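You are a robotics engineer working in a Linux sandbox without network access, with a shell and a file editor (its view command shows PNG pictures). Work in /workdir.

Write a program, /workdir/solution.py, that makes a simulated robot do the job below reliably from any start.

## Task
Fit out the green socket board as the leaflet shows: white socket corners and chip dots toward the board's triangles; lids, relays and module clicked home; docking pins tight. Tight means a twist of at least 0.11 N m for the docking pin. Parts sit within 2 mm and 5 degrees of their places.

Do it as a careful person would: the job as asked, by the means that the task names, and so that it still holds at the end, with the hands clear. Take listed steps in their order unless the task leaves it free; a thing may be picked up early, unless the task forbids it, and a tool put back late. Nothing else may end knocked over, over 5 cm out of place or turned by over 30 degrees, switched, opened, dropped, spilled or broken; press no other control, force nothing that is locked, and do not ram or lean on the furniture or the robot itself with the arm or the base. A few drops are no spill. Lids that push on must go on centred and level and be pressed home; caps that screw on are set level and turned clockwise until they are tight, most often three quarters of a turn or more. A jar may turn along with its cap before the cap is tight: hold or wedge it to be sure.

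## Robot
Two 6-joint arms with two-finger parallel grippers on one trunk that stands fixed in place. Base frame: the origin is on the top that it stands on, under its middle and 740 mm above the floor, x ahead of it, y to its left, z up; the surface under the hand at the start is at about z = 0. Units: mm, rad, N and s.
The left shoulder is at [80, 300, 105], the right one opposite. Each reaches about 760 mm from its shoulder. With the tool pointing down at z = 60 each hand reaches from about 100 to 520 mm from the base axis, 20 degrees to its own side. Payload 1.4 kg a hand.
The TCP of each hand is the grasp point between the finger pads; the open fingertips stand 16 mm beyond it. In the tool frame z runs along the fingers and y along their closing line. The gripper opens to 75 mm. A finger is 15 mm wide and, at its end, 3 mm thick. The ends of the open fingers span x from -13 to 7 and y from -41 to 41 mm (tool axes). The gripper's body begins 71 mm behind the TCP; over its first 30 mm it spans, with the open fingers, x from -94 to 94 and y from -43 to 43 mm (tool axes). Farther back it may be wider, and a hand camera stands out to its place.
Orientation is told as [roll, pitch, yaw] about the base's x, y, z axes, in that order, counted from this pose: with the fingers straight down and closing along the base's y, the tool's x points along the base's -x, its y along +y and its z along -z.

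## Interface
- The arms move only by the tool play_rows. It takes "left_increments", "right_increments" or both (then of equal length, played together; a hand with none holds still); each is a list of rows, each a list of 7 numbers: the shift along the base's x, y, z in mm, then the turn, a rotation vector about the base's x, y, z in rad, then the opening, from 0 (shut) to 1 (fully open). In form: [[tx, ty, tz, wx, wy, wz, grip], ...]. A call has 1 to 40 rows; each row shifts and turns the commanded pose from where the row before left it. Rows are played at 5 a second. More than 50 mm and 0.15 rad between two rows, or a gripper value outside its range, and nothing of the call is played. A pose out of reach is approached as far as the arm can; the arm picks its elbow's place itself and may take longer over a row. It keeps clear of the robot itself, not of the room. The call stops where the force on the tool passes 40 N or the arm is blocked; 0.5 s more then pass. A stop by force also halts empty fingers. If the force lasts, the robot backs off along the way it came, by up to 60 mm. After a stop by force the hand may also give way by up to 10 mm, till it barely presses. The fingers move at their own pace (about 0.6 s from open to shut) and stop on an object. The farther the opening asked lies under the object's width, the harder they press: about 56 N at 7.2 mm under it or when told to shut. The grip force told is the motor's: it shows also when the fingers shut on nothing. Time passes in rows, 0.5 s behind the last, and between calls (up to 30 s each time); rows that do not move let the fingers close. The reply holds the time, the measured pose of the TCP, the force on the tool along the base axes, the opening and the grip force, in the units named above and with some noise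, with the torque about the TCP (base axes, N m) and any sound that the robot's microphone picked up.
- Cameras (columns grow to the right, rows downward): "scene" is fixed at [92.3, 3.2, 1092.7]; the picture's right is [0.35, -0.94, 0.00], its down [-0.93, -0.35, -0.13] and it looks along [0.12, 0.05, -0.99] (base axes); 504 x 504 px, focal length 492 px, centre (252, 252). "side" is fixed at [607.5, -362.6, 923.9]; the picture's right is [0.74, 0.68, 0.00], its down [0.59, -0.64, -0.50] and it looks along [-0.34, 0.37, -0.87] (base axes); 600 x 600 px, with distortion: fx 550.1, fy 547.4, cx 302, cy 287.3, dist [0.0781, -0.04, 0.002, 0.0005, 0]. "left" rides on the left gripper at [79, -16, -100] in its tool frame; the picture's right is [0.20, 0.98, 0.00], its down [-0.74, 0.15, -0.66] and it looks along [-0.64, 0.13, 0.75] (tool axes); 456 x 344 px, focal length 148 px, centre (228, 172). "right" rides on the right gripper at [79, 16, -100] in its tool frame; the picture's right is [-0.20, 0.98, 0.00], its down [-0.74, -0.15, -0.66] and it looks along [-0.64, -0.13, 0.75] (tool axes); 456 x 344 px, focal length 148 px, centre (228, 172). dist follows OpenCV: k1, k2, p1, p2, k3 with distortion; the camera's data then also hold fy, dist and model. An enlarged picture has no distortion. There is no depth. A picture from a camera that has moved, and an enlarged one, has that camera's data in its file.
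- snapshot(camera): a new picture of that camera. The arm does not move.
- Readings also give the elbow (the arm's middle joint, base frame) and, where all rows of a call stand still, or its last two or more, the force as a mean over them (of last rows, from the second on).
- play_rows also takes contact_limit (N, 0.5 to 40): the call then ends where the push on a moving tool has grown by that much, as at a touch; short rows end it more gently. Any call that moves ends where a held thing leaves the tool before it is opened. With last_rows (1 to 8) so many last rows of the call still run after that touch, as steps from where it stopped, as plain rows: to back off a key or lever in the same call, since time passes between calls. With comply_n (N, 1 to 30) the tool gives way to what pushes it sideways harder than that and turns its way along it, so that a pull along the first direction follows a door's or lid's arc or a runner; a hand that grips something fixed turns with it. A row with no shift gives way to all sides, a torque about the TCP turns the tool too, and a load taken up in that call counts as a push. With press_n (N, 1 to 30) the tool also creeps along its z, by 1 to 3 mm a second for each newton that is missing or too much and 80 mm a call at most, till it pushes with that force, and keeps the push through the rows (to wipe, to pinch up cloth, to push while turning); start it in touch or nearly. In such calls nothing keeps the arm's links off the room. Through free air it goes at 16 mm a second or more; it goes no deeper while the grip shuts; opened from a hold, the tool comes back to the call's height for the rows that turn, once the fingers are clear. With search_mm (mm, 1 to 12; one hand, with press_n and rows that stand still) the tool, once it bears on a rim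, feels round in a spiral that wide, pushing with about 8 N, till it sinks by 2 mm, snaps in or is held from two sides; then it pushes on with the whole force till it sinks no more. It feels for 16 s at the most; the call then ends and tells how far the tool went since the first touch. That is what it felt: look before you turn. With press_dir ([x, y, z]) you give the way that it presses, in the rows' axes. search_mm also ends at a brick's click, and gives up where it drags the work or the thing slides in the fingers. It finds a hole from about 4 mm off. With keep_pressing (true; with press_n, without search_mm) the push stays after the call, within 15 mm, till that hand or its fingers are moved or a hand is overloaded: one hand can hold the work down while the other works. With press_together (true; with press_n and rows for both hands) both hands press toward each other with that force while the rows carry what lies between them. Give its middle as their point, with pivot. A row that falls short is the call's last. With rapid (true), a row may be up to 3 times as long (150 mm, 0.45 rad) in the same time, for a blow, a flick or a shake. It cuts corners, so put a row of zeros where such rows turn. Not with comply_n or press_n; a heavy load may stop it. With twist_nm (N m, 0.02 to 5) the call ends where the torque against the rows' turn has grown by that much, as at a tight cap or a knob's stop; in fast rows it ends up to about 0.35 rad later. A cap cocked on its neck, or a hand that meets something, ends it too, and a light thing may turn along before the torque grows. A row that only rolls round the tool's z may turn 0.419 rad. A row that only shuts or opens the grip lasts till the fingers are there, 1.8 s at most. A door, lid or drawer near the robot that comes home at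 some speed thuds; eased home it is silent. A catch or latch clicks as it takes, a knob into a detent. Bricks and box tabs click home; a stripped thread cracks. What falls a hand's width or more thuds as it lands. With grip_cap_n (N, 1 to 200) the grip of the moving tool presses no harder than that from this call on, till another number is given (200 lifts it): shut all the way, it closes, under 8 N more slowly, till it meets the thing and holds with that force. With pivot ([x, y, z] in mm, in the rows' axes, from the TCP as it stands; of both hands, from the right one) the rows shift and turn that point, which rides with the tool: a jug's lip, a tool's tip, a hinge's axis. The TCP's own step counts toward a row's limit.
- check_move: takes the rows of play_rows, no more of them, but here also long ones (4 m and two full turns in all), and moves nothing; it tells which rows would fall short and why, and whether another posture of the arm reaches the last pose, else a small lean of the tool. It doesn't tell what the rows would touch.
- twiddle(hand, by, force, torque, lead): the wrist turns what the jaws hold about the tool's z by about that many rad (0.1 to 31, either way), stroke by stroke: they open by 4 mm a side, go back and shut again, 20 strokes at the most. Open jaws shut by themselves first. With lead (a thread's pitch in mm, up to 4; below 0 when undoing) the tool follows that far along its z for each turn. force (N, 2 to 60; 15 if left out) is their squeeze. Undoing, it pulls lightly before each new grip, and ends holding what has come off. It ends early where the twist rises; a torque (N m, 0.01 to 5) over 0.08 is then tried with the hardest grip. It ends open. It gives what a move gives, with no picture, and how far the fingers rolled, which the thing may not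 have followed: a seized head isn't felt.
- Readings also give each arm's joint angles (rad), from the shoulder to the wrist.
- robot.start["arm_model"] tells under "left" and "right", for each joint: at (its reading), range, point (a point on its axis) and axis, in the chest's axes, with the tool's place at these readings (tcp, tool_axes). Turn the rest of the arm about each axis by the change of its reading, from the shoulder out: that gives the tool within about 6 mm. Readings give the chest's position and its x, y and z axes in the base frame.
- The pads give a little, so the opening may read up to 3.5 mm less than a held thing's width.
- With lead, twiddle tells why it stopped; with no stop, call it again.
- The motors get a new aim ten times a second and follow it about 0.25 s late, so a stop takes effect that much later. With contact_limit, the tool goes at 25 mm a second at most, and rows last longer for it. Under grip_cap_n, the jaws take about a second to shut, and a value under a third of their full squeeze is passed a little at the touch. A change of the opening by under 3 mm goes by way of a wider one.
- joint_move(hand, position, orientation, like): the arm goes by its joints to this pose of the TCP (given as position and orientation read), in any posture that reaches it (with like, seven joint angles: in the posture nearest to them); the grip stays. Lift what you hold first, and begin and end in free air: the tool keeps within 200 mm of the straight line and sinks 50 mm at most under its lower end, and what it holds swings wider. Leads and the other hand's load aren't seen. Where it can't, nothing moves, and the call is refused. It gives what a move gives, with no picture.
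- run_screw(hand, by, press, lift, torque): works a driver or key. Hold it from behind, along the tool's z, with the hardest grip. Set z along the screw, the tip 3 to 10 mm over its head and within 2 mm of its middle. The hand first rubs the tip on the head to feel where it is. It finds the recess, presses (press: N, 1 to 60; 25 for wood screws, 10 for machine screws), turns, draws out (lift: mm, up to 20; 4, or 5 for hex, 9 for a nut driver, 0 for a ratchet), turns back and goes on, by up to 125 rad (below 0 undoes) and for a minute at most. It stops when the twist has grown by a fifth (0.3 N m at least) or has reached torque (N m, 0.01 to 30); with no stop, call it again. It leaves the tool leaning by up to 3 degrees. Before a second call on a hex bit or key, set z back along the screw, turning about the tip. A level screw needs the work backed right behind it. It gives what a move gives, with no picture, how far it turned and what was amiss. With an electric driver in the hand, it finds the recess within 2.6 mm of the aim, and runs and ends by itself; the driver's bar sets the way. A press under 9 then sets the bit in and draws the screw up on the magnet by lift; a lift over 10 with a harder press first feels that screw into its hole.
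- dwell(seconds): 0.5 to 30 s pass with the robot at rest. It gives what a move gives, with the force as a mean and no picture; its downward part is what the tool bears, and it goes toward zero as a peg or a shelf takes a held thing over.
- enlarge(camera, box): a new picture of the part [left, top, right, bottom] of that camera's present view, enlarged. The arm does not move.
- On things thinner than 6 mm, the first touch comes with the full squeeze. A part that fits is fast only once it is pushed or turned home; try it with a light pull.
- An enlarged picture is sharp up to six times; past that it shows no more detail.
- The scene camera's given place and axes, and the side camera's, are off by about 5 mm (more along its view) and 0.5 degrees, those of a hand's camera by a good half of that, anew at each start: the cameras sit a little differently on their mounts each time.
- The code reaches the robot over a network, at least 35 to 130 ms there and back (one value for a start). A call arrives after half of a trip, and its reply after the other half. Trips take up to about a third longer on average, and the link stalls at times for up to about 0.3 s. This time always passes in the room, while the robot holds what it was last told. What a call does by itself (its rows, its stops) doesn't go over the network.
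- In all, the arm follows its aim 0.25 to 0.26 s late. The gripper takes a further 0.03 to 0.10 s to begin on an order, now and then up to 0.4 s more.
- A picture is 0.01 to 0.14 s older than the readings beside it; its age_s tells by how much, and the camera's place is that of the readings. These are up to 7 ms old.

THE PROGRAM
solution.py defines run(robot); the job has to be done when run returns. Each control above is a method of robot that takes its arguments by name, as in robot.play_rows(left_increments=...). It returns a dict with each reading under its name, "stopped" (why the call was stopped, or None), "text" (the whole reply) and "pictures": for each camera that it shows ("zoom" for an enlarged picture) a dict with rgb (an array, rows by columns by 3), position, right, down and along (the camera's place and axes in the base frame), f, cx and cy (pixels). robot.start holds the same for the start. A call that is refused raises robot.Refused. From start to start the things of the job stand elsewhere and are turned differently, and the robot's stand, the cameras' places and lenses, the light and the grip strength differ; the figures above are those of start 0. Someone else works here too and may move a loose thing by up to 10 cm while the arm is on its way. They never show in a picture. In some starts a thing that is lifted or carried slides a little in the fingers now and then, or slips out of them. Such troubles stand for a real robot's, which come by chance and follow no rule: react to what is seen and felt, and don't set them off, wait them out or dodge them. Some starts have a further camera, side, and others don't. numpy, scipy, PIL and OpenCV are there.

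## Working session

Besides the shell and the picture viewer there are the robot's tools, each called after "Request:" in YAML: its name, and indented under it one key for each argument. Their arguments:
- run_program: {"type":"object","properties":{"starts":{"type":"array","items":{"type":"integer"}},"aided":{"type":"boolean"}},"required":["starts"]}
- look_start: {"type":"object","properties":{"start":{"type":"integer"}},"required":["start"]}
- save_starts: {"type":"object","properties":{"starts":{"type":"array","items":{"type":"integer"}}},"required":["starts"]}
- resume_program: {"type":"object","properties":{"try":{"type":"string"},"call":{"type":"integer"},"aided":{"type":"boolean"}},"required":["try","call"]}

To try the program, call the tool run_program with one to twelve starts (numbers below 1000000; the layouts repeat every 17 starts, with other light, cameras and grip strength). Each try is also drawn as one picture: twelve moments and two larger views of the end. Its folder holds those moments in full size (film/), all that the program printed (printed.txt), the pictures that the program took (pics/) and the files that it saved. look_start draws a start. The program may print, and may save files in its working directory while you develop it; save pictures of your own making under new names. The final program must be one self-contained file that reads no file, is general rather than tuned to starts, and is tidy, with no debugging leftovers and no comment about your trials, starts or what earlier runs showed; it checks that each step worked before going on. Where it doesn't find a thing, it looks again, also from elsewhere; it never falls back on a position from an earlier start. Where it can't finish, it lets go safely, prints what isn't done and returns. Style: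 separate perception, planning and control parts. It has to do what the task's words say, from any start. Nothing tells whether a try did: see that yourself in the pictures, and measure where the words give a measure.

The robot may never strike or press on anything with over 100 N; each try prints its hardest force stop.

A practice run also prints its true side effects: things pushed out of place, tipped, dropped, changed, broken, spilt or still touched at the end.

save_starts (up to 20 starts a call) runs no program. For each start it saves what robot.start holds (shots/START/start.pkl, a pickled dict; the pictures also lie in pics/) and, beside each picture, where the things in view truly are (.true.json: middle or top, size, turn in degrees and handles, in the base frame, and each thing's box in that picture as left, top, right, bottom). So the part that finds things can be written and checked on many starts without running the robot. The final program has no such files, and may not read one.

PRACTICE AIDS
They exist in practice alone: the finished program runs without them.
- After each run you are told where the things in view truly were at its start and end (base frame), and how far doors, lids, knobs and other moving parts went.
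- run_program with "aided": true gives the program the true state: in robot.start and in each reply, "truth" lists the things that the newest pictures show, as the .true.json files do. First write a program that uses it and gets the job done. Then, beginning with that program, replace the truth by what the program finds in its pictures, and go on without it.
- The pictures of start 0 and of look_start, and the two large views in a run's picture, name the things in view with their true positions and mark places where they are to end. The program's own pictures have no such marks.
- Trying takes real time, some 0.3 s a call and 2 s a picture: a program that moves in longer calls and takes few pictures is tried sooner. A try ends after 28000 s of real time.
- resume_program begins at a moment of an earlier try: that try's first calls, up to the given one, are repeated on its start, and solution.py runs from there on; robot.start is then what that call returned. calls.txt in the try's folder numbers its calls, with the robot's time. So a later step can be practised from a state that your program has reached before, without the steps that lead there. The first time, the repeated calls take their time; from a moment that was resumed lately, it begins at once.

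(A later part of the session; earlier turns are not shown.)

```bash
cd /workdir && cat src/66_planner.py src/70_arm.py
```

```text
# ======================================================================
# Planning: how a part gets to its seat
# ======================================================================

PICK_LIFT, HOVER = 8.0, 6.0
STAGING_COST, HANDOVER_COST = 6.0, 8.0
GUARDED = 180.0     # the robot may keep a hand out of places this near to its column or to an arm's foot
OTHER = {"left": "right", "right": "left"}


@dataclass
class Access:
    """How a hand comes to a part's place and leaves it."""
    side: str
    grasp: Grasp
    place: np.ndarray   # the part's pose there
    tool: np.ndarray    # the tool's pose there,
    lifted: np.ndarray  # straight above it,
    clear: np.ndarray   # and where the fingertips are well over the part
    opening: float
    cost: float
    mounts: bool = False

    def moved(self, motion):
        return replace(self, **{name: motion @ getattr(self, name) for name in ("place", "tool", "lifted", "clear")})


@dataclass
class Handover:
    place: np.ndarray   # the part's pose in the air
    grasp: Grasp        # the taking hand's grasp
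    cost: float


def cheapest(options):
    return min(filter(None, options), key=lambda option: option.cost, default=None)


def dearer(option, extra):
    return option and replace(option, cost=option.cost + extra)


class Planner:
    """Ways for one part to one seat: straight there, from hand to hand, or by a free spot on the table.

    `allows` tells whether the robot lets its hands go to some poses; `slack` (mm) eases all clearances.
    """

    def __init__(self, bench, models, allows, part, seat, slack=0.0, strangers=True):
        self.models, self.allows, self.part, self.kind, self.slack = models, allows, part, part.kind, slack
        bodies = [(solid, frame, grow - slack) for solid, frame, grow in bench.bodies([part], strangers)]
        self.clutter = Clutter(bodies)
        self.clutters = {OTHER[side]: Clutter(bodies + arm_bodies(model, model.actual.solve(rest_pose(model)), 75))
                         for side, model in models.items()}     # with the other arm at rest
        self.goal = shifted(bench.board @ seat.place, EZ * self.kind.drop)
        for method in ("mounting", "handover", "finishers"):
            setattr(self, method, lru_cache(maxsize=None)(getattr(self, method)))

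    def _access(self, side, grasp, place, lift):
        model, tool = self.models[side], place @ grasp.tool
        margin = model.actual.margin(tool)
        if margin < Mover.JOINT_MARGIN + (0 if self.slack else 0.04):
            return None
        if not Mover(model, self.clutter, max(grasp.width - 2 * self.slack, 0), tips_on_table=True).fits(tool):
            return None
        lifted = shifted(tool, EZ * lift)
        height = transform(place, self.kind.points)[:, 2].max() + 16 - grasp.lowest(place[2, :3]) - place[2, 3]
        inward = unit(np.append(model.base - tool[:2, 3], 0))
        inward -= tool[:3, 1] * (inward @ tool[:3, 1])
        for gap_cost, finger_gap in ((0, 6.5), (0.6, 4.0), (2.0, 2.2)):
            mover = Mover(model, self.clutters[side], grasp.width + 2 * finger_gap, tips_on_table=True)
            room = mover.room(model.actual.solve(tool), 3.0)
            if room < 0 or not mover.fits(lifted):
                continue
            for way in (EZ, -tool[:3, 2], EZ + inward * 0.7):
                clear = shifted(lifted, way / way[2] * max(height - lift, 12))
                if mover.fits(clear) and mover.fits(between(lifted, clear, 0.5)) and self.allows({side: [clear, lifted, tool]}):
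                    cost = gap_cost + (3 - room) / 4 + max(0, 0.25 - margin) * 3
                    return Access(side, grasp, place, tool, lifted, clear, grasp.width + 2 * finger_gap, cost)
        return None

    def access(self, side, grasp, place, lift=PICK_LIFT):
        """The cheapest access to any of the poses that look like this one, starting by `lift` mm straight up; or None."""
        best = None
        for other in sorted(alike(self.kind, place), key=lambda other: -self.models[side].actual.margin(other @ grasp.tool)):
            best = cheapest([best, self._access(side, grasp, other, lift)])
            if best is not None and best.cost < 0.8:
                break
        return best

    def mounting(self, side, grasp):
        """The access to the seat with a grasp, or None."""
        if grasp.tool[2, 2] > -math.cos((6 if self.kind is PIN else 52) * DEG + 0.04 * self.slack):
            return None
        found = self.access(side, grasp, self.goal, self.kind.plug + HOVER - self.kind.drop)
        shallow = max(0, 0.55 - steepness(self.kind, grasp, self.models[side].mount))
        return found and replace(found, mounts=True, cost=found.cost + 30 * shallow * shallow + 2 * shallow)

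    def _cheapest(self, side, up, find, count, least=0.0):
        """The cheapest few of what `find` gives, at a cost of `least` or more, for the grasps with this axis up."""
        found = []
        for grasp in grasps_of(self.kind, up):
            if len(found) >= count and grasp.cost + least > found[count - 1][0].cost:
                break
            option = dearer(find(side, grasp), grasp.cost)
            if option is not None:
                found = sorted(found + [(option, grasp)], key=lambda pair: pair[0].cost)
        return found[:count]

    def finishers(self, side, up):
        """The best grasps, on the part with this axis up, from which it needs no setting down again; with their costs."""
        found = self._cheapest(side, up, self.mounting, 60) if up == UP else self._cheapest(side, up, self.finishing, 4, HANDOVER_COST + 1)
        return [(option.cost, grasp) for option, grasp in found]

    def finishing(self, side, grasp):
        mounting = self.mounting(side, grasp)
        return mounting if mounting is not None and mounting.cost < 4 else cheapest([mounting, self.handover(side, grasp)])

    def onward(self, side, grasp):
        """What a hand should do with the part that it holds: an Access to the seat or to a free spot, a Handover, or None."""
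        mounting = self.mounting(side, grasp)
        if mounting is not None:
            return mounting
        return (self.staging(side, grasp, upright=True) or self.handover(side, grasp, ask=True)
                or self.staging(side, grasp, upright=False))

    def taking(self, side, grasp):
        """The access to the part where it lies, or None. On its seat it is taken the way it was brought."""
        place = nearest_alike(self.kind, self.part.pose, self.goal)
        if (gap(place, self.goal) < np.array([self.kind.plug + 3, 20 * DEG])).all():
            mounting = self.mounting(side, grasp)
            return mounting and mounting.moved(place @ inverse(self.goal))
        return self.access(side, grasp, self.part.pose)

    def _shuns(self, failed, side, grasp):
        """Whether such a grasp is among the picks that have failed, or that hand has failed too often."""
        grasps = [access.grasp for access in failed if access.side == side]
        return len(grasps) > 2 or any(resembles(self.kind, other, grasp) for other in grasps)

    def straight(self, failed=()):
        """The best pick from which the same hand can mount the part, or None."""
        def both(side, grasp):
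            mounting = None if self._shuns(failed, side, grasp) else self.mounting(side, grasp)
            return mounting and dearer(self.taking(side, grasp), mounting.cost)

        return cheapest(option for side in self.models for option, _ in self._cheapest(side, self.part.up, both, 1))

    def pick(self, failed=(), may_stage=True):
        """The best pick from which the part can get to its seat in any way, or None."""
        best = self.straight(failed)
        if best is not None and best.cost < STAGING_COST + 4:
            return best
        options = [dearer(self.access(side, grasp, self.part.pose), grasp.cost) for side in self.models
                   for grasp in grasps_of(self.kind, self.part.up) if not self._shuns(failed, side, grasp)]
        options = sorted(filter(None, options), key=lambda option: option.cost)
        steep = [option for option in options if UP in self._attitudes(option.grasp)]
        for way, tried, least in ((partial(self.staging, upright=True), steep[:6 * may_stage], STAGING_COST + 4),
                                  (self.handover, options[:60], HANDOVER_COST + 4),
                                  (partial(self.staging, upright=False), options[:12 * may_stage], STAGING_COST + HANDOVER_COST + 8)):
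            for option in tried:
                if best is not None and best.cost < option.cost + least:
                    break
                onward = way(option.side, option.grasp)
                best = cheapest([best, onward and dearer(option, onward.cost)])
        return best

    @cached_property
    def _spots(self):
        """Free spots on the table, those between the arms first."""
        body = [(0, 0)] + [model.base for model in self.models.values()]
        grid = np.array([spot for spot in itertools.product(range(135, 480, 15), range(-390, 391, 15))
                         if all(math.dist(spot, point) > GUARDED + 20 for point in body)], float)
        ring = circle(2 * self.kind.radius + 14, count=12)
        rooms = np.array([self.clutter.room(at_height(np.vstack([ring, ring / 2, [0, 0]]) + spot, 4), 0, 22) for spot in grid])
        order = np.argsort(np.linalg.norm(grid - [225, 0], axis=1) - 5 * rooms)
        spots = []
        for spot in grid[order][rooms[order] > 0]:
            if all(np.linalg.norm(spot - other) > 28 for other in spots):
                spots.append(spot)
        return spots[:40]

    def _attitudes(self, grasp):
        """The part's axes that can point up when it is set down from this grasp, the upright one first."""
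        sides = [tuple(sign * x for x in up) for up in self.kind.sides for sign in (1, -1)]
        return [up for up in [UP] * (self.kind is not MODULE) + sides + [DOWN]
                if grasp.tool[:3, 2] @ up < -0.6 and grasp.lowest(up) + self.kind.resting(up)[2, 3] > self.kind.floor * (self.kind is CHIP) - 1.0]

    def _settings(self, side, grasp, up):
        """Accesses to free spots with the part resting in this way, each with its spot's rank."""
        rest = self.kind.resting(up)
        for rank, spot in enumerate(self._spots):
            for yaw in np.arange(0, 2 * math.pi / (self.kind.turns if up[2] else 1) - 1e-3, 30 * DEG):
                down = self.access(side, grasp, flat_pose(*spot, 0, yaw) @ rest)
                if down is not None:
                    yield rank, down

    def anywhere(self, side, grasp):
        """The access to any free spot, or None."""
        return next((down for up in self._attitudes(grasp) for _, down in self._settings(side, grasp, up)), None)

    def staging(self, side, grasp, upright):
        """The access to a spot where the part can rest, upright or not, and be taken anew for its seat; or None."""
        for up in [up for up in self._attitudes(grasp) if (up == UP) == upright]:
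            takings = sorted(((cost, taker, taking) for taker in self.models for cost, taking in self.finishers(taker, up)[:4]),
                             key=lambda option: option[0])
            best = None
            for rank, down in self._settings(side, grasp, up) if takings else ():
                if best is not None and best.cost < STAGING_COST + takings[0][0] + 1.0 + 0.2 * rank:
                    break
                for cost, taker, taking in takings:
                    cost += STAGING_COST + 0.1 * rank
                    again = (best is None or cost + down.cost < best.cost) and self.access(taker, taking, down.place)
                    best = cheapest([best, again and dearer(down, cost + again.cost)])
            if best is not None:
                return best
        return None

    def handover(self, side, grasp, ask=False):
        """A handover to a grasp with which the other hand can mount the part, or None. The robot is asked only if told."""
        options = [(cost + (3 - room) * 0.6, variant) for cost, taking in self.finishers(OTHER[side], UP)
                   for variant in variants(self.kind, taking)
                   for room in [hands_room(side, grasp, OTHER[side], variant)] if room >= -self.slack / 2]
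        for cost, taking in sorted(options, key=lambda option: option[0])[:6]:
            place = self._meeting({side: grasp, OTHER[side]: taking}, ask)
            if place is not None:
                return Handover(place, taking, cost + HANDOVER_COST)
        return None

    def _meeting(self, grasps, ask):
        """A pose in the air between the arms at which both can hold the part, or None."""
        left, right = grasps["left"].tool[:3], grasps["right"].tool[:3]
        across = unit(right[:, 2] - left[:, 2])
        down = left[:, 2] + right[:, 2] + 0.05 * (left[:, 0] + right[:, 0]) + 0.01 * left[:, 0]
        down = unit(down - across * (down @ across))
        level = np.array([np.cross(across, -down), across, -down])
        options = []
        for x, swing, lean, bank in itertools.product((220, 280), (0, -30, 30, -60, 60), (0, 25, 50), (0, -25, 25)):
            axes = rotation(EZ * swing * DEG) @ rotation(-EY * lean * DEG) @ rotation(EX * bank * DEG) @ level
            place = pose(np.array([x, 0, 135]) - axes @ self.kind.middle, axes)
            margin = 0.45
            for side, grasp in grasps.items():
                margin = min(margin, self.models[side].actual.margin(place @ grasp.tool)) if margin > 0.15 else margin
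            if margin > 0.15:
                options.append((abs(swing) / 200 + lean / 200 + abs(bank) / 100 - 3 * margin, place))
        for _, place in sorted(options, key=lambda option: option[0])[:8]:
            tools = {side: [backed(place @ grasp.tool, BACK_OFF), place @ grasp.tool] for side, grasp in grasps.items()}
            if all(Mover(self.models[side], self.clutter, grasps[side].width + 2 * HANDOVER_GAP).fits(tool, 10)
                   for side in tools for tool in tools[side]) and (not ask or self.allows(tools)):
                return place
        return None


# ======================================================================
# Control: one arm
# ======================================================================

FULL_OPENING = 75.0
TRAVEL_STEP = 42.0, 0.135


class Setback(Exception):
    """A step did not work out; the job looks again and goes on."""


class Link:
    """The robot's controls, with the newest readings kept at hand."""

    def __init__(self, robot):
        self.robot, self.readings = robot, robot.start
        self.clicks = 0     # how many have been heard

    def call(self, control, **arguments):
        try:
            reply = getattr(self.robot, control)(**arguments)
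        except self.robot.Refused as refusal:
            raise Setback(f"{control} was refused: {refusal}") from refusal
        if "left_position" in reply:
            self.readings = reply
        self.clicks += any(sound in str(reply.get("heard")) for sound in ("snap", "click"))
        return reply

    def enlarge(self, camera, box):
        return self.call("enlarge", camera=camera, box=[float(edge) for edge in box])["pictures"]["zoom"]


class Arm:
    """Moves and senses one hand. All poses here are true ones: the arm's model turns them into readings."""

    def __init__(self, link, side):
        self.link, self.side = link, side
        self.model = ArmModel(link.robot.start, side)
        self.opening = FULL_OPENING     # as last ordered
        self.part = None                # what it holds,
        self.hold = None                # that part's pose in the tool's frame,
        self.grip_width = None          # its width between the fingers,
        self.range_error = 0.0          # and how much farther from the camera it looks than it is

    def reading(self, name):
        return self.link.readings[f"{self.side}_{name}"]

    @property
    def joints(self):
        joints = self.model.nominal.solve(tool_reading(self.link.readings, self.side))
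        return np.array(self.reading("joint angles"))[Kinematics.MOVING] if joints is None else joints

    @property
    def pose(self):
        return self.model.actual.chain(self.joints)[0]

    @property
    def width(self):
        return self.reading("width")

    @property
    def load(self):
        """How hard the hand is pushed up."""
        return self.reading("contact_force")[2]

    @property
    def grasp(self):
        return Grasp(inverse(self.hold), self.grip_width)

    @property
    def held_pose(self):
        return self.pose @ self.hold

    @property
    def still_row(self):
        return [0.0] * 6 + [self.opening / FULL_OPENING]

    def rows(self, steps):
        tools = [self.model.nominal.chain(joints)[0] for joints in [self.joints, *steps]]
        return [[*map(float, np.concatenate(difference(a, b))), self.opening / FULL_OPENING] for a, b in zip(tools, tools[1:])]

    def play(self, rows, may_stop=False, **options):
        """Play rows; tells whether they ran to their end."""
        for first in range(0, len(rows), 40):
            stopped = self.link.call("play_rows", **{f"{self.side}_increments": rows[first:first + 40]}, **options)["stopped"]
            if self.part is not None and self.width < self.grip_width - 4.5:
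                lost, self.part = self.part, None
                raise Setback(f"the {lost.kind.name} slipped out of the {self.side} hand")
            if stopped and not may_stop:
                raise Setback(f"the {self.side} arm was stopped: {stopped}")
            if stopped:
                return False
        return True

    def follow(self, route):
        self.play(self.rows(joint_steps(self.model.nominal, route, *TRAVEL_STEP)))

    def visit(self, tools, **options):
        """Move through poses, one to a row."""
        steps = [self.model.actual.solve(tool) for tool in tools]
        if any(joints is None for joints in steps):
            raise Setback(f"the {self.side} arm cannot reach")
        return self.play(self.rows(steps), **options)

    def line(self, goal, step=12.0, **options):
        """Move straight to a pose, by `step` mm a row."""
        start = self.pose
        distance, angle = gap(start, goal)
        count = max(1, math.ceil(distance / step), math.ceil(angle / 0.06))
        return self.visit([between(start, goal, (k + 1) / count) for k in range(count)], **options)

    def nudge(self, offset, step=3.0, **options):
        """Shift the commanded pose, whether or not the hand is free to follow."""
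        return self.line(shifted(self.pose, offset), step, **options)

    def settle(self, goal, within=1.0, tries=3):
        """Correct for the give of the joints until the hand stands at a pose. The wrist sticks in turns of a degree."""
        for _ in range(tries):
            shift, spin = difference(self.pose, goal)
            if np.linalg.norm(spin) > 1.5 * DEG:
                self.line(goal)
            elif np.linalg.norm(shift) > within:
                self.nudge(shift)

    def press(self, force, **options):
        """Push straight down with a force, then ease off."""
        down = self.rows([self.model.actual.solve(shifted(self.pose, -EZ))])[0][:3]
        self.stand(8, may_stop=True, press_n=force, press_dir=down, **options)
        self.ease()

    def ease(self):
        """Lift the commanded pose until the hand barely bears on anything."""
        for _ in range(3):
            if self.load > 7:
                self.nudge(EZ * self.load / 4, may_stop=True)

    def stand(self, rows=1, **options):
        return self.play([self.still_row] * rows, **options)

    def set_opening(self, opening, **options):
        self.opening = float(np.clip(opening, 0, FULL_OPENING))
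        return self.stand(**options)

    def take(self, part, place, width):
        """Shut the fingers on a part at this pose; tells whether they hold it."""
        self.set_opening(0)
        if not -3.6 < self.width - width < 2.5:
            return False
        self.part, self.hold, self.grip_width = part, squared(part.kind, inverse(self.pose) @ place), width
        self.range_error = part.kind.range_error
        return True

    def let_go(self, opening):
        part, self.part = self.part, None
        self.set_opening(opening, may_stop=True)
        return part

    def look(self, middle, radius):
        """An enlarged picture from the hand's camera of a ball, with the camera's pose."""
        camera, wide = self.pose @ self.model.mount, self.model.wide
        local = transform(inverse(camera), middle)
        size = np.array([wide.width, wide.height])
        half = size / 2 * np.clip(2 * radius * wide.focal[0] / max(local[2], 1) / wide.height, 1 / 6, 1)
        centre = np.clip(wide.project(local) + 0.5, half, size - half)
        return View(self.link.enlarge(self.side, [*(centre - half), *(centre + half)])), camera

    @property
    def sight(self):
        """The direction from the camera to the held part."""
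        return unit(transform(self.held_pose, self.part.kind.middle) - (self.pose @ self.model.mount)[:3, 3])

    def correct_height(self, excess):
        """A touch has shown that the held part looks too high by this much: put that down to its range."""
        sight, usual = self.sight, self.part.kind.range_error
        error = np.clip(self.range_error + excess / min(sight[2], -0.5), usual - 3, usual + 3)
        self.hold = inverse(self.pose) @ shifted(self.held_pose, sight * (self.range_error - error))
        self.range_error = error

    def update_hold(self, view, camera, screens, reaches):
        """Fit the held part in a close-up, searching ever wider; returns the pose in which it appears."""
        kind, error, fits = self.part.kind, self.sight * self.range_error, []
        for reach in reaches:
            if all(fit.support < 0.45 for fit in fits):
                fits.append(fit_held(kind, self.hold, shifted(self.pose, error), view, camera, [self.fingers(), *screens], reach))
        best = max(fits, key=lambda fit: fit.support)
        if best.support < 0.33:
            raise Setback(f"the {kind.name} does not sit between the fingers as it should")
        self.hold = inverse(self.pose) @ shifted(best.pose, -error)
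        return best.pose

    def check_hold(self):
        view, camera = self.look(transform(self.held_pose, self.part.kind.middle), self.part.kind.radius + 12)
        self.update_hold(view, camera, [], (5, 12))

    def fingers(self, grow=1.0):
        """The fingers, as a screen for fits."""
        return finger_shape(round(self.width * 2) / 2), self.pose, grow
```

```bash
cd /workdir && cat src/72_hands.py src/76_skills.py src/78_screwing.py
```

```text
# ======================================================================
# Control: both arms over the bench
# ======================================================================

class Hands:
    """Moves either arm through free air, clear of the things on the bench and of the other arm."""

    def __init__(self, link, bench):
        self.link, self.bench = link, bench
        self.arms = {side: Arm(link, side) for side in OTHER}
        self.models = {side: arm.model for side, arm in self.arms.items()}
        self.answers = {}   # what the robot has said of poses near its body

    def other(self, arm):
        return self.arms[OTHER[arm.side]]

    def mover(self, arm, bodies=None):
        other = self.other(arm)
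        bodies = self.bench.bodies() if bodies is None else bodies
        if other.part is not None:
            bodies = bodies + [(solid, other.held_pose, 1.0) for solid in other.part.kind.hull]
        load = None if arm.part is None else transform(arm.hold, arm.part.kind.points)
        opening = max(arm.opening, arm.width)
        return Mover(arm.model, Clutter(bodies + arm_bodies(other.model, other.joints, other.width)), opening, load)

    def rows_together(self, steps):
        """Rows that take the hands through these joint angles and end together."""
        rows = {side: self.arms[side].rows(joints) for side, joints in steps.items()}
        count = max(map(len, rows.values()))
        return {f"{side}_increments": [self.arms[side].still_row] * (count - len(rows[side])) + rows[side] for side in rows}

    def _passes(self, routes):
        """Whether the robot's own guard against meeting itself lets the hands take these routes."""
        steps = {side: joint_steps(self.models[side].nominal, route, 110.0, 0.45) for side, route in routes.items()}
        try:
            reply = self.link.call("check_move", **self.rows_together(steps))
        except Setback:
            return True
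        return not any(f"{side} hand would fall short" in reply for side in routes)

    def allows(self, tools):
        """Whether the robot lets the hands come down through these poses. It is asked only where they are near its body."""
        routes, near = {}, len(tools) > 1
        for side, poses in tools.items():
            arm, offset = self.arms[side], poses[0][:2, 3] - self.models[side].base
            heading = math.atan2(offset[1], offset[0]) * (1 if side == "left" else -1)
            via = rest_pose(arm.model, np.clip(heading, -45 * DEG, 45 * DEG), 240)
            routes[side] = [arm.joints] + [arm.model.actual.solve(tool) for tool in (via, *poses)]
            near |= any(min(math.dist(tool[:2, 3], arm.model.base), math.hypot(*tool[:2, 3])) < GUARDED for tool in poses)
        if not near:
            return True
        question = np.concatenate([arm.joints for arm in self.arms.values()] + [route[k] for route in routes.values() for k in (2, -1)])
        question = *routes, *np.round(question / 0.04)
        if question not in self.answers:
            self.answers[question] = self._passes(routes)
        return self.answers[question]

    def travel(self, arm, goal, bodies=None):
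        route = self.mover(arm, bodies).route(arm.joints, goal, lambda route: self._passes({arm.side: route}))
        if route is None:
            raise Setback(f"the {arm.side} arm finds no free way")
        arm.follow(route)

    def park(self, arm):
        goal = rest_pose(arm.model)
        distance, angle = gap(arm.pose, goal)
        if distance > 30 or angle > 0.2:
            self.travel(arm, goal)

    def swing(self, heading):
        """Swing both hands, high over the table, to one heading."""
        steps = {side: joint_steps(arm.model.nominal, [arm.joints, arm.model.actual.solve(rest_pose(arm.model, heading))], *TRAVEL_STEP)
                 for side, arm in self.arms.items()}
        reply = self.link.call("play_rows", **self.rows_together(steps))
        if reply["stopped"]:
            raise Setback(f"the arms were stopped on their way: {reply['stopped']}")


class Calibration:
    """Finds how an arm truly stands, from its camera's views of its own fingers and of the board."""

    VIEWS = [(0, 22, 0, 290), (-75, 0, 0, 230), (-40, 30, -25, 260), (0, -10, 0, 230), (40, 30, 25, 260), (75, 0, 0, 230)]

    def __init__(self, hands, arm):
        self.hands, self.arm, self.model, self.board = hands, arm, arm.model, hands.bench.board
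        self.middle = transform(self.board, EZ * PCB_TOP)
        self.bodies = [(box(900, 400, 0, 500, 0, 370), self.board, 0.0), (box(2000, 2000, 0, 55), np.eye(4), 0.0),
                       (octagon(110, 0, 1200), np.eye(4), 0.0)]

    def sight_fingers(self):
        arm = self.arm
        view, camera = arm.look(transform(arm.pose, [-10, 0, -5]), 52)
        fit = search_shape(arm.fingers()[0], arm.pose, spread(3, 0.3 * DEG), view, camera, 8)
        if fit.support > 0.3:
            self.model.finger_sight = transform(inverse(camera) @ fit.pose, PAD)
            self.model.calibrate()

    def viewpoint(self, roll, tilt, bank, distance):
        heading = math.atan2(*(self.middle[:2] - self.model.base)[::-1])
        axes = Rotation.from_euler("ZYX", [heading, -tilt * DEG, bank * DEG]).as_matrix() @ rotation(EZ * roll * DEG) @ TOOL_DOWN
        sight = unit(self.model.mount[:3, 2] + EZ * 1.1) * distance + self.model.mount[:3, 3]
        return self.hands.mover(self.arm, self.bodies).leaned(pose(self.middle - axes @ sight, axes), self.middle, room=12)

    def sight_board(self):
        rough = not self.model.board_sights
        view, camera = self.arm.look(self.middle, 135 if rough else 100)
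        yaws = np.array([-7, -3.5, 0, 3.5, 7] if rough else [-3, 0, 3]) * DEG
        fit = search_shape(BOARD_SHAPE, self.board, spread(20, 5 * DEG), view, camera, 60 if rough else 25,
                           [self.arm.fingers()], yaws, 3 if rough else 2)
        if fit.support > 0.4:
            self.model.board_sights.append((self.arm.joints, inverse(camera) @ fit.pose, self.board))
            self.model.calibrate()

    def run(self):
        self.sight_fingers()
        for view in self.VIEWS:
            goal = self.viewpoint(*view)
            if goal is not None:
                self.hands.travel(self.arm, goal, self.bodies)
                self.arm.stand()
                self.sight_board()
        self.hands.travel(self.arm, rest_pose(self.model), self.bodies)


# ======================================================================
# Control: handling parts
# ======================================================================

class Handling:
    """Takes parts up, sets them down and passes them from hand to hand."""

    SEEN = 0.42     # the least support of a fit that is believed

    def __init__(self, hands):
        self.hands, self.bench = hands, hands.bench

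    def _sight_resting(self, arm, part, place):
        """The pose of a part that should rest at `place`, as a close-up shows it; None if it is not there."""
        kind, bench = part.kind, self.bench
        view, camera = arm.look(part.middle, kind.radius + 22)
        screens = [arm.fingers()] + [(solid, frame, -0.5) for solid, frame, _ in bench.fixtures + bench.carriers()]
        rest = replace(bench, parts=[other for other in bench.parts if other is not part], phantoms=[])
        fit = fit_resting(kind, place, view, camera, screens + rest.screens(), 10)
        if kind.sides or fit.support < 0.55:
            other = recognise(kind, part.middle, view, camera, screens, rest)
            if other is not None and other.evidence > fit.evidence + 0.06 * fit.length:
                fit = other
        if fit.support < self.SEEN or not has_paint(kind, fit.pose, view, camera) or not rest.has_room_for(Part(kind, fit.pose)):
            return None
        return keyed(kind, fit.pose, view, camera)

    def pick(self, part, access):
        """Take a part up; returns the arm, or None if the part turns out to lie otherwise than the plan has it."""
        arm, place = self.hands.arms[access.side], access.place
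        self.hands.park(self.hands.other(arm))
        arm.opening = access.opening
        self.hands.travel(arm, access.clear)
        for _ in range(2):
            arm.stand()
            seen = self._sight_resting(arm, part, place)
            if seen is None:
                self.bench.parts.remove(part)
                self.bench.phantoms.append(part)
                raise Setback(f"the {part.kind.name} is not where it was")
            seen = nearest_alike(part.kind, seen, place)
            if (gap(seen, access.place) > np.array([8, 9 * DEG])).any():
                part.pose, part.doubt = seen, 2.0
                return None
            fix, miss, place = seen @ inverse(access.place), gap(arm.pose, seen @ inverse(access.place) @ access.clear)[0], seen
            if miss < 0.5 * (access.opening - access.grasp.width) - 1:
                break
            arm.line(fix @ access.clear)
        arm.line(fix @ access.lifted, 8)
        arm.settle(fix @ access.lifted)
        arm.line(fix @ access.tool, 4)
        arm.settle(fix @ access.tool, tries=2)
        if gap(arm.pose, fix @ access.tool)[0] > 3 or not arm.take(part, place, access.grasp.width):
            arm.let_go(access.opening)
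            arm.line(fix @ access.clear, 6)
            raise Setback(f"the {arm.side} hand did not get hold of the {part.kind.name}")
        self.bench.parts.remove(part)
        arm.line(fix @ access.lifted, 4)
        arm.line(fix @ access.clear)
        arm.check_hold()
        return arm

    def set_down(self, arm, access):
        self.hands.travel(arm, access.clear)
        arm.check_hold()
        tool = access.place @ inverse(arm.hold)
        arm.line(shifted(tool, EZ * 5))
        arm.settle(shifted(tool, EZ * 5))
        arm.nudge(-EZ * (arm.pose[2, 3] - tool[2, 3] + 3.5), 2, may_stop=True)
        arm.ease()
        part = arm.let_go(access.opening)
        part.pose, part.doubt = access.place, 2.0
        self.bench.parts.append(part)
        self.leave(arm, access)

    @staticmethod
    def leave(arm, access):
        """Draw the open hand back from a part, the way that it came."""
        start = arm.pose
        arm.line(shifted(start, access.lifted[:3, 3] - access.tool[:3, 3]), 5)
        arm.line(shifted(start, access.clear[:3, 3] - access.tool[:3, 3]))

    def hand_over(self, giver, handover):
        """Pass the held part to the other hand; returns that arm."""
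        taker, part, grasp = self.hands.other(giver), giver.part, handover.grasp
        self.hands.park(taker)
        self.hands.travel(giver, handover.place @ inverse(giver.hold))
        giver.check_hold()
        giver.settle(handover.place @ inverse(giver.hold))
        place, taker.opening = giver.held_pose, grasp.width + 2 * HANDOVER_GAP
        self.hands.travel(taker, backed(place @ grasp.tool, BACK_OFF))
        taker.stand()
        for distance in (24, 16, 0):
            view, camera = taker.look(transform(place, part.kind.middle), part.kind.radius + 15)
            fit = search_shape(part.kind.shape, place, spread(2.5, 1 * DEG), view, camera, 8, [taker.fingers(), giver.fingers()])
            if fit.support < 0.35:
                break
            place = fit.pose
            taker.line(backed(place @ grasp.tool, distance), 4)
            taker.settle(backed(place @ grasp.tool, distance))
        if fit.support < 0.35 or not taker.take(part, place, grasp.width):
            self.draw_back(taker, grasp.width)
            raise Setback(f"the {taker.side} hand could not take over the {part.kind.name}")
        self.draw_back(giver, giver.grip_width)
        taker.check_hold()
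        self.hands.park(giver)
        return taker

    @staticmethod
    def draw_back(arm, width):
        arm.let_go(width + 2 * HANDOVER_GAP)
        arm.line(backed(arm.pose, BACK_OFF), 6)


class Mounting:
    """Puts a held part into its seat, guided by close-ups that show both the part and the board."""

    AIMS = [(0, 0), (0, 0), (0, 0), (0.9, 0), (-0.9, 0), (0, 0.9), (0, -0.9)]   # along and across the line of sight
    HEIGHTS = [4.5, 3.6, 3.0, 2.6, 2.4]     # over the seat's mouth, while the part is aligned
    PRESS, SEARCH = 26.0, 8.0

    def __init__(self, hands):
        self.hands, self.link, self.bench = hands, hands.link, hands.bench

    def sight_board(self, arm, view, camera, screens, reach):
        """What carries the board, as recorded, to where this hand's picture shows it."""
        fit = fit_board(self.bench.board, view, camera, [arm.fingers(), *screens, *self.bench.screens()], reach)
        if fit.support < 0.4 and reach < 10:
            return self.sight_board(arm, view, camera, screens, 10)
        if fit.support < 0.4:
            raise Setback("the board is not where it was")
        return fit.pose @ inverse(self.bench.board)

    def _mounted_screens(self, fix):
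        bodies = [(BOARD_SHAPE, self.bench.board, 0.0), *self.bench.screens()]
        return [(shape, fix @ place, -0.5) for shape, place, _ in bodies]

    def _measure(self, arm, place, reach=0):
        """Update the hold, and tell where the seat truly is."""
        kind = arm.part.kind
        view, camera = arm.look((transform(arm.held_pose, kind.middle) + place[:3, 3]) / 2, kind.radius + 22)
        seen = arm.update_hold(view, camera, self._mounted_screens(np.eye(4)), (reach, 8))
        return self.sight_board(arm, view, camera, [(kind.screen, seen, 0.7)], reach) @ place

    def _height(self, arm, place):
        goal = self._measure(arm, place)
        return arm.held_pose[2, 3] - goal[2, 3]

    def _align(self, arm, place, aim):
        """Bring the part down to just over its seat's mouth; returns the pose that it is to go into."""
        along = unit(arm.sight * [1, 1, 0])
        offset = aim[0] * along + aim[1] * np.cross(EZ, along)
        for number, height in enumerate(self.HEIGHTS):
            goal = shifted(self._measure(arm, place, 0 if number else 5), offset)
            shift, spin = difference(arm.held_pose, shifted(goal, EZ * (arm.part.kind.plug + height)))
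            tilted, askew = np.hypot(*spin[:2]) > (1.6 if number else 0.6) * DEG, abs(spin[2]) > 0.7 * DEG
            if number and np.hypot(*shift[:2]) < 0.4 + 0.1 * number and not tilted and not askew:
                break
            arm.line(nudged(arm.held_pose, np.append(shift, spin * [tilted, tilted, askew])) @ inverse(arm.hold), 3)
        return goal

    @staticmethod
    def _lower(arm, goal):
        """Go straight down until the part should bear on its seat."""
        shift = goal[:3, 3] - arm.held_pose[:3, 3]
        depth = 0.7 - shift[2] - (PIN_ENTRY - 1.5 if arm.part.kind is PIN else 0)
        depths = np.linspace(0.3, depth, math.ceil(depth / 1.5) + 1)
        arm.visit([shifted(arm.pose, [*shift[:2], -z]) for z in depths], may_stop=True)

    def _click_home(self, arm, goal, place, search):
        """Tells whether the part was heard to click or seen to be pressed all the way home."""
        clicks, kind = self.link.clicks, arm.part.kind
        self._lower(arm, goal)
        if self.link.clicks > clicks:
            return True
        over_mouth = self._height(arm, place) - kind.plug
        arm.press(self.PRESS, **search)
        if self.link.clicks > clicks:
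            return True
        shift = difference(self._measure(arm, place), arm.held_pose)[0]
        if shift[2] < (1.2 if kind is LID else 2.0) and np.hypot(*shift[:2]) < 2.5:
            return True
        if kind is not LID and abs(over_mouth) < 3:
            arm.correct_height(0.7 * over_mouth)
        return False

    def _slide_home(self, arm, goal, place, search):
        """Tells whether the part was seen to go into its seat."""
        kind = arm.part.kind
        inside = kind.plug - (0.8 if kind is PIN else 1.6 if kind is CHIP else 2.5)
        self._lower(arm, goal)
        height = self._height(arm, place)
        if height > inside and search and kind not in (PIN, CHIP):
            arm.press(self.PRESS / 2, **search)
            height = self._height(arm, place)
        if height < inside and kind is not PIN and arm.nudge(-EZ * 3, 1.5, may_stop=True):
            arm.nudge(EZ * 3, may_stop=True)
        return height < inside

    def _comes_free(self, arm, place):
        """Lift the part off its seat, unless a light pull shows that it is fast."""
        for pulls in range(1, 5):
            arm.nudge(EZ * 3.5, 2, may_stop=True)
            height = self._height(arm, place)
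            if height > arm.part.kind.plug + 1:
                return True
            if height < arm.part.kind.plug - 3.5 and (arm.load < -8 or pulls == 4):
                arm.press(self.PRESS / 2)
                return False
        return True

    def _insert(self, arm, seat, place, clear):
        """Try until the part is in its seat; tells whether a click has confirmed that."""
        home = self._click_home if seat.clicks else self._slide_home
        for number, aim in enumerate(self.AIMS):
            goal, clicks = self._align(arm, place, aim), self.link.clicks
            if home(arm, goal, place, {"search_mm": self.SEARCH} if number else {}) or not self._comes_free(arm, place):
                return seat.clicks and self.link.clicks > clicks
        arm.line(clear)
        if seat.kind is LID:    # the chip under it may stand high
            seat.under.reopen()
        raise Setback(f"the {seat.name} does not go in")

    def _check_seated(self, arm, part, seat, place):
        kind = seat.kind
        arm.stand()
        view, camera = arm.look(transform(place, kind.middle), kind.radius + 22)
        fix = self.sight_board(arm, view, camera, [(kind.screen, shifted(place, EZ * 2), 2.5)], 4)
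        fit = fit_seated(kind, fix @ place, view, camera, [arm.fingers(), *self._mounted_screens(fix)])
        if fit.support < 0.35 or (gap(fit.pose, fix @ place) > np.array([2.2, 4 * DEG])).any():
            part.pose = inverse(fix) @ fit.pose
            raise Setback(f"the {seat.name} does not sit in its place")

    def mount(self, arm, seat, access):
        place = shifted(access.place, -EZ * seat.kind.drop)
        self.hands.travel(arm, access.clear)
        arm.line(access.lifted, 8)
        arm.stand()
        clicked = self._insert(arm, seat, place, access.clear)
        if seat.kind is PIN:
            return Screwing(self, arm, seat, place).run()
        arm.ease()
        part = arm.let_go(access.opening)
        part.pose = place
        try:
            if clicked:
                self.bench.fill(seat, part, place)
            Handling.leave(arm, access)
            if not clicked:
                self._check_seated(arm, part, seat, place)
                self.bench.fill(seat, part, place)
        finally:
            self.bench.parts.append(part)


class Screwing:
    """Turns a docking pin, which the hand has just set into its bush, down its thread until it is tight."""

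    GRIP, TWIST = 35.0, 0.22    # N and N m: the fingers slip at well over this twist, and well under what strips the thread
    OPENING, STEP, PITCH = 30.0, 0.13, 1.0
    STROKES = 24

    def __init__(self, mounting, arm, seat, place):
        self.mounting, self.hands, self.bench = mounting, mounting.hands, mounting.bench
        self.arm, self.seat, self.place = arm, seat, place
        self.clutter = Clutter(self.bench.bodies())

    def _arc(self, arm, tool, axis, direction):
        """The poses through which the tool can turn about the pin, until something is in the way."""
        mover, poses = Mover(arm.model, self.clutter, self.OPENING), []
        for angle in np.arange(1, 48) * self.STEP * direction:
            turned = pose(axis) @ turn(EZ, angle) @ pose(-axis) @ tool
            if not mover.fits(turned, -1.0) or arm.model.actual.margin(turned) < 0.12:
                break
            poses.append(turned)
        return poses

    def _grip_pose(self, arm, goal, height):
        """The upright tool round the pin's collar, at the present roll."""
        yaw = yaw_of(pose(axes=arm.pose[:3, :3] @ TOOL_DOWN))
        return pose(goal[:3, 3] + EZ * (height + PIN.floor + 0.5 + TIP), rotation(EZ * yaw) @ TOOL_DOWN)

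    def _stroke(self, arm, tool, axis):
        """Turn clockwise as far as the hand can go; tells the angle, and whether the twist stopped it."""
        arc = self._arc(arm, tool, axis, -1)
        sink = np.linspace(0.6, 0.6 + len(arc) * self.STEP * self.PITCH / (2 * math.pi), len(arc))
        before = arm.pose
        free = not arc or arm.visit([shifted(pose_, -EZ * z) for pose_, z in zip(arc, sink)], may_stop=True, twist_nm=self.TWIST)
        return -yaw_of(arm.pose @ inverse(before)) % (2 * math.pi), not free

    def _sight(self, arm, height):
        """The seat's true pose, and how high over it the pin stands."""
        view, camera = arm.look(self.place[:3, 3] + EZ * 25, 50)
        fix = self.mounting.sight_board(arm, view, camera, [(PIN.screen, shifted(self.place, EZ * height), 2.0)], 4)
        goal = fix @ self.place
        fit = search_shape(PIN.shape, shifted(goal, EZ * height), spread([0.4, 0.4, 2], [3 * DEG, 3 * DEG, 0.1 * DEG]),
                           view, camera, 3, [arm.fingers(), (BOARD_SHAPE, fix @ self.bench.board, -0.3)])
        if fit.support < 0.4 or fit.pose[2, 2] < math.cos(8 * DEG):
            raise Setback(f"the {self.seat.name} does not stand in its bush")
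        return goal, fit.pose[2, 3] - goal[2, 3]

    def _tighten(self, arm):
        height, stops = PIN_ENTRY, 0
        for _ in range(self.STROKES):
            goal, height = self._sight(arm, height)
            if stops >= 2 and height < 1.2:
                return True
            tool = self._grip_pose(arm, goal, max(height, 0))
            arc = [tool] + self._arc(arm, tool, goal[:3, 3], 1)
            arm.line(tool, 4)
            arm.visit(arc)
            arm.settle(arc[-1])
            arm.set_opening(0, grip_cap_n=self.GRIP)
            if abs(arm.width - 19) > 2.5:
                raise Setback(f"the {arm.side} hand did not get hold of the {self.seat.name}")
            angle, stopped = self._stroke(arm, arc[-1], goal[:3, 3])
            stops = stops + 1 if stopped and (not stops or angle < 1.6) else int(stopped)
            arm.set_opening(self.OPENING, may_stop=True)
        return False

    def run(self):
        arm = self.arm
        try:
            self._stroke(arm, arm.pose, arm.held_pose[:3, 3])
            part = arm.let_go(self.OPENING)
            if not self._tighten(arm):
                raise Setback(f"the {self.seat.name} does not get tight")
            self.bench.fill(self.seat, part, self.place)
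            self.bench.parts.append(part)
        finally:
            arm.part = None
            arm.set_opening(self.OPENING, may_stop=True, grip_cap_n=200)
            arm.nudge(EZ * 55, 10)
```

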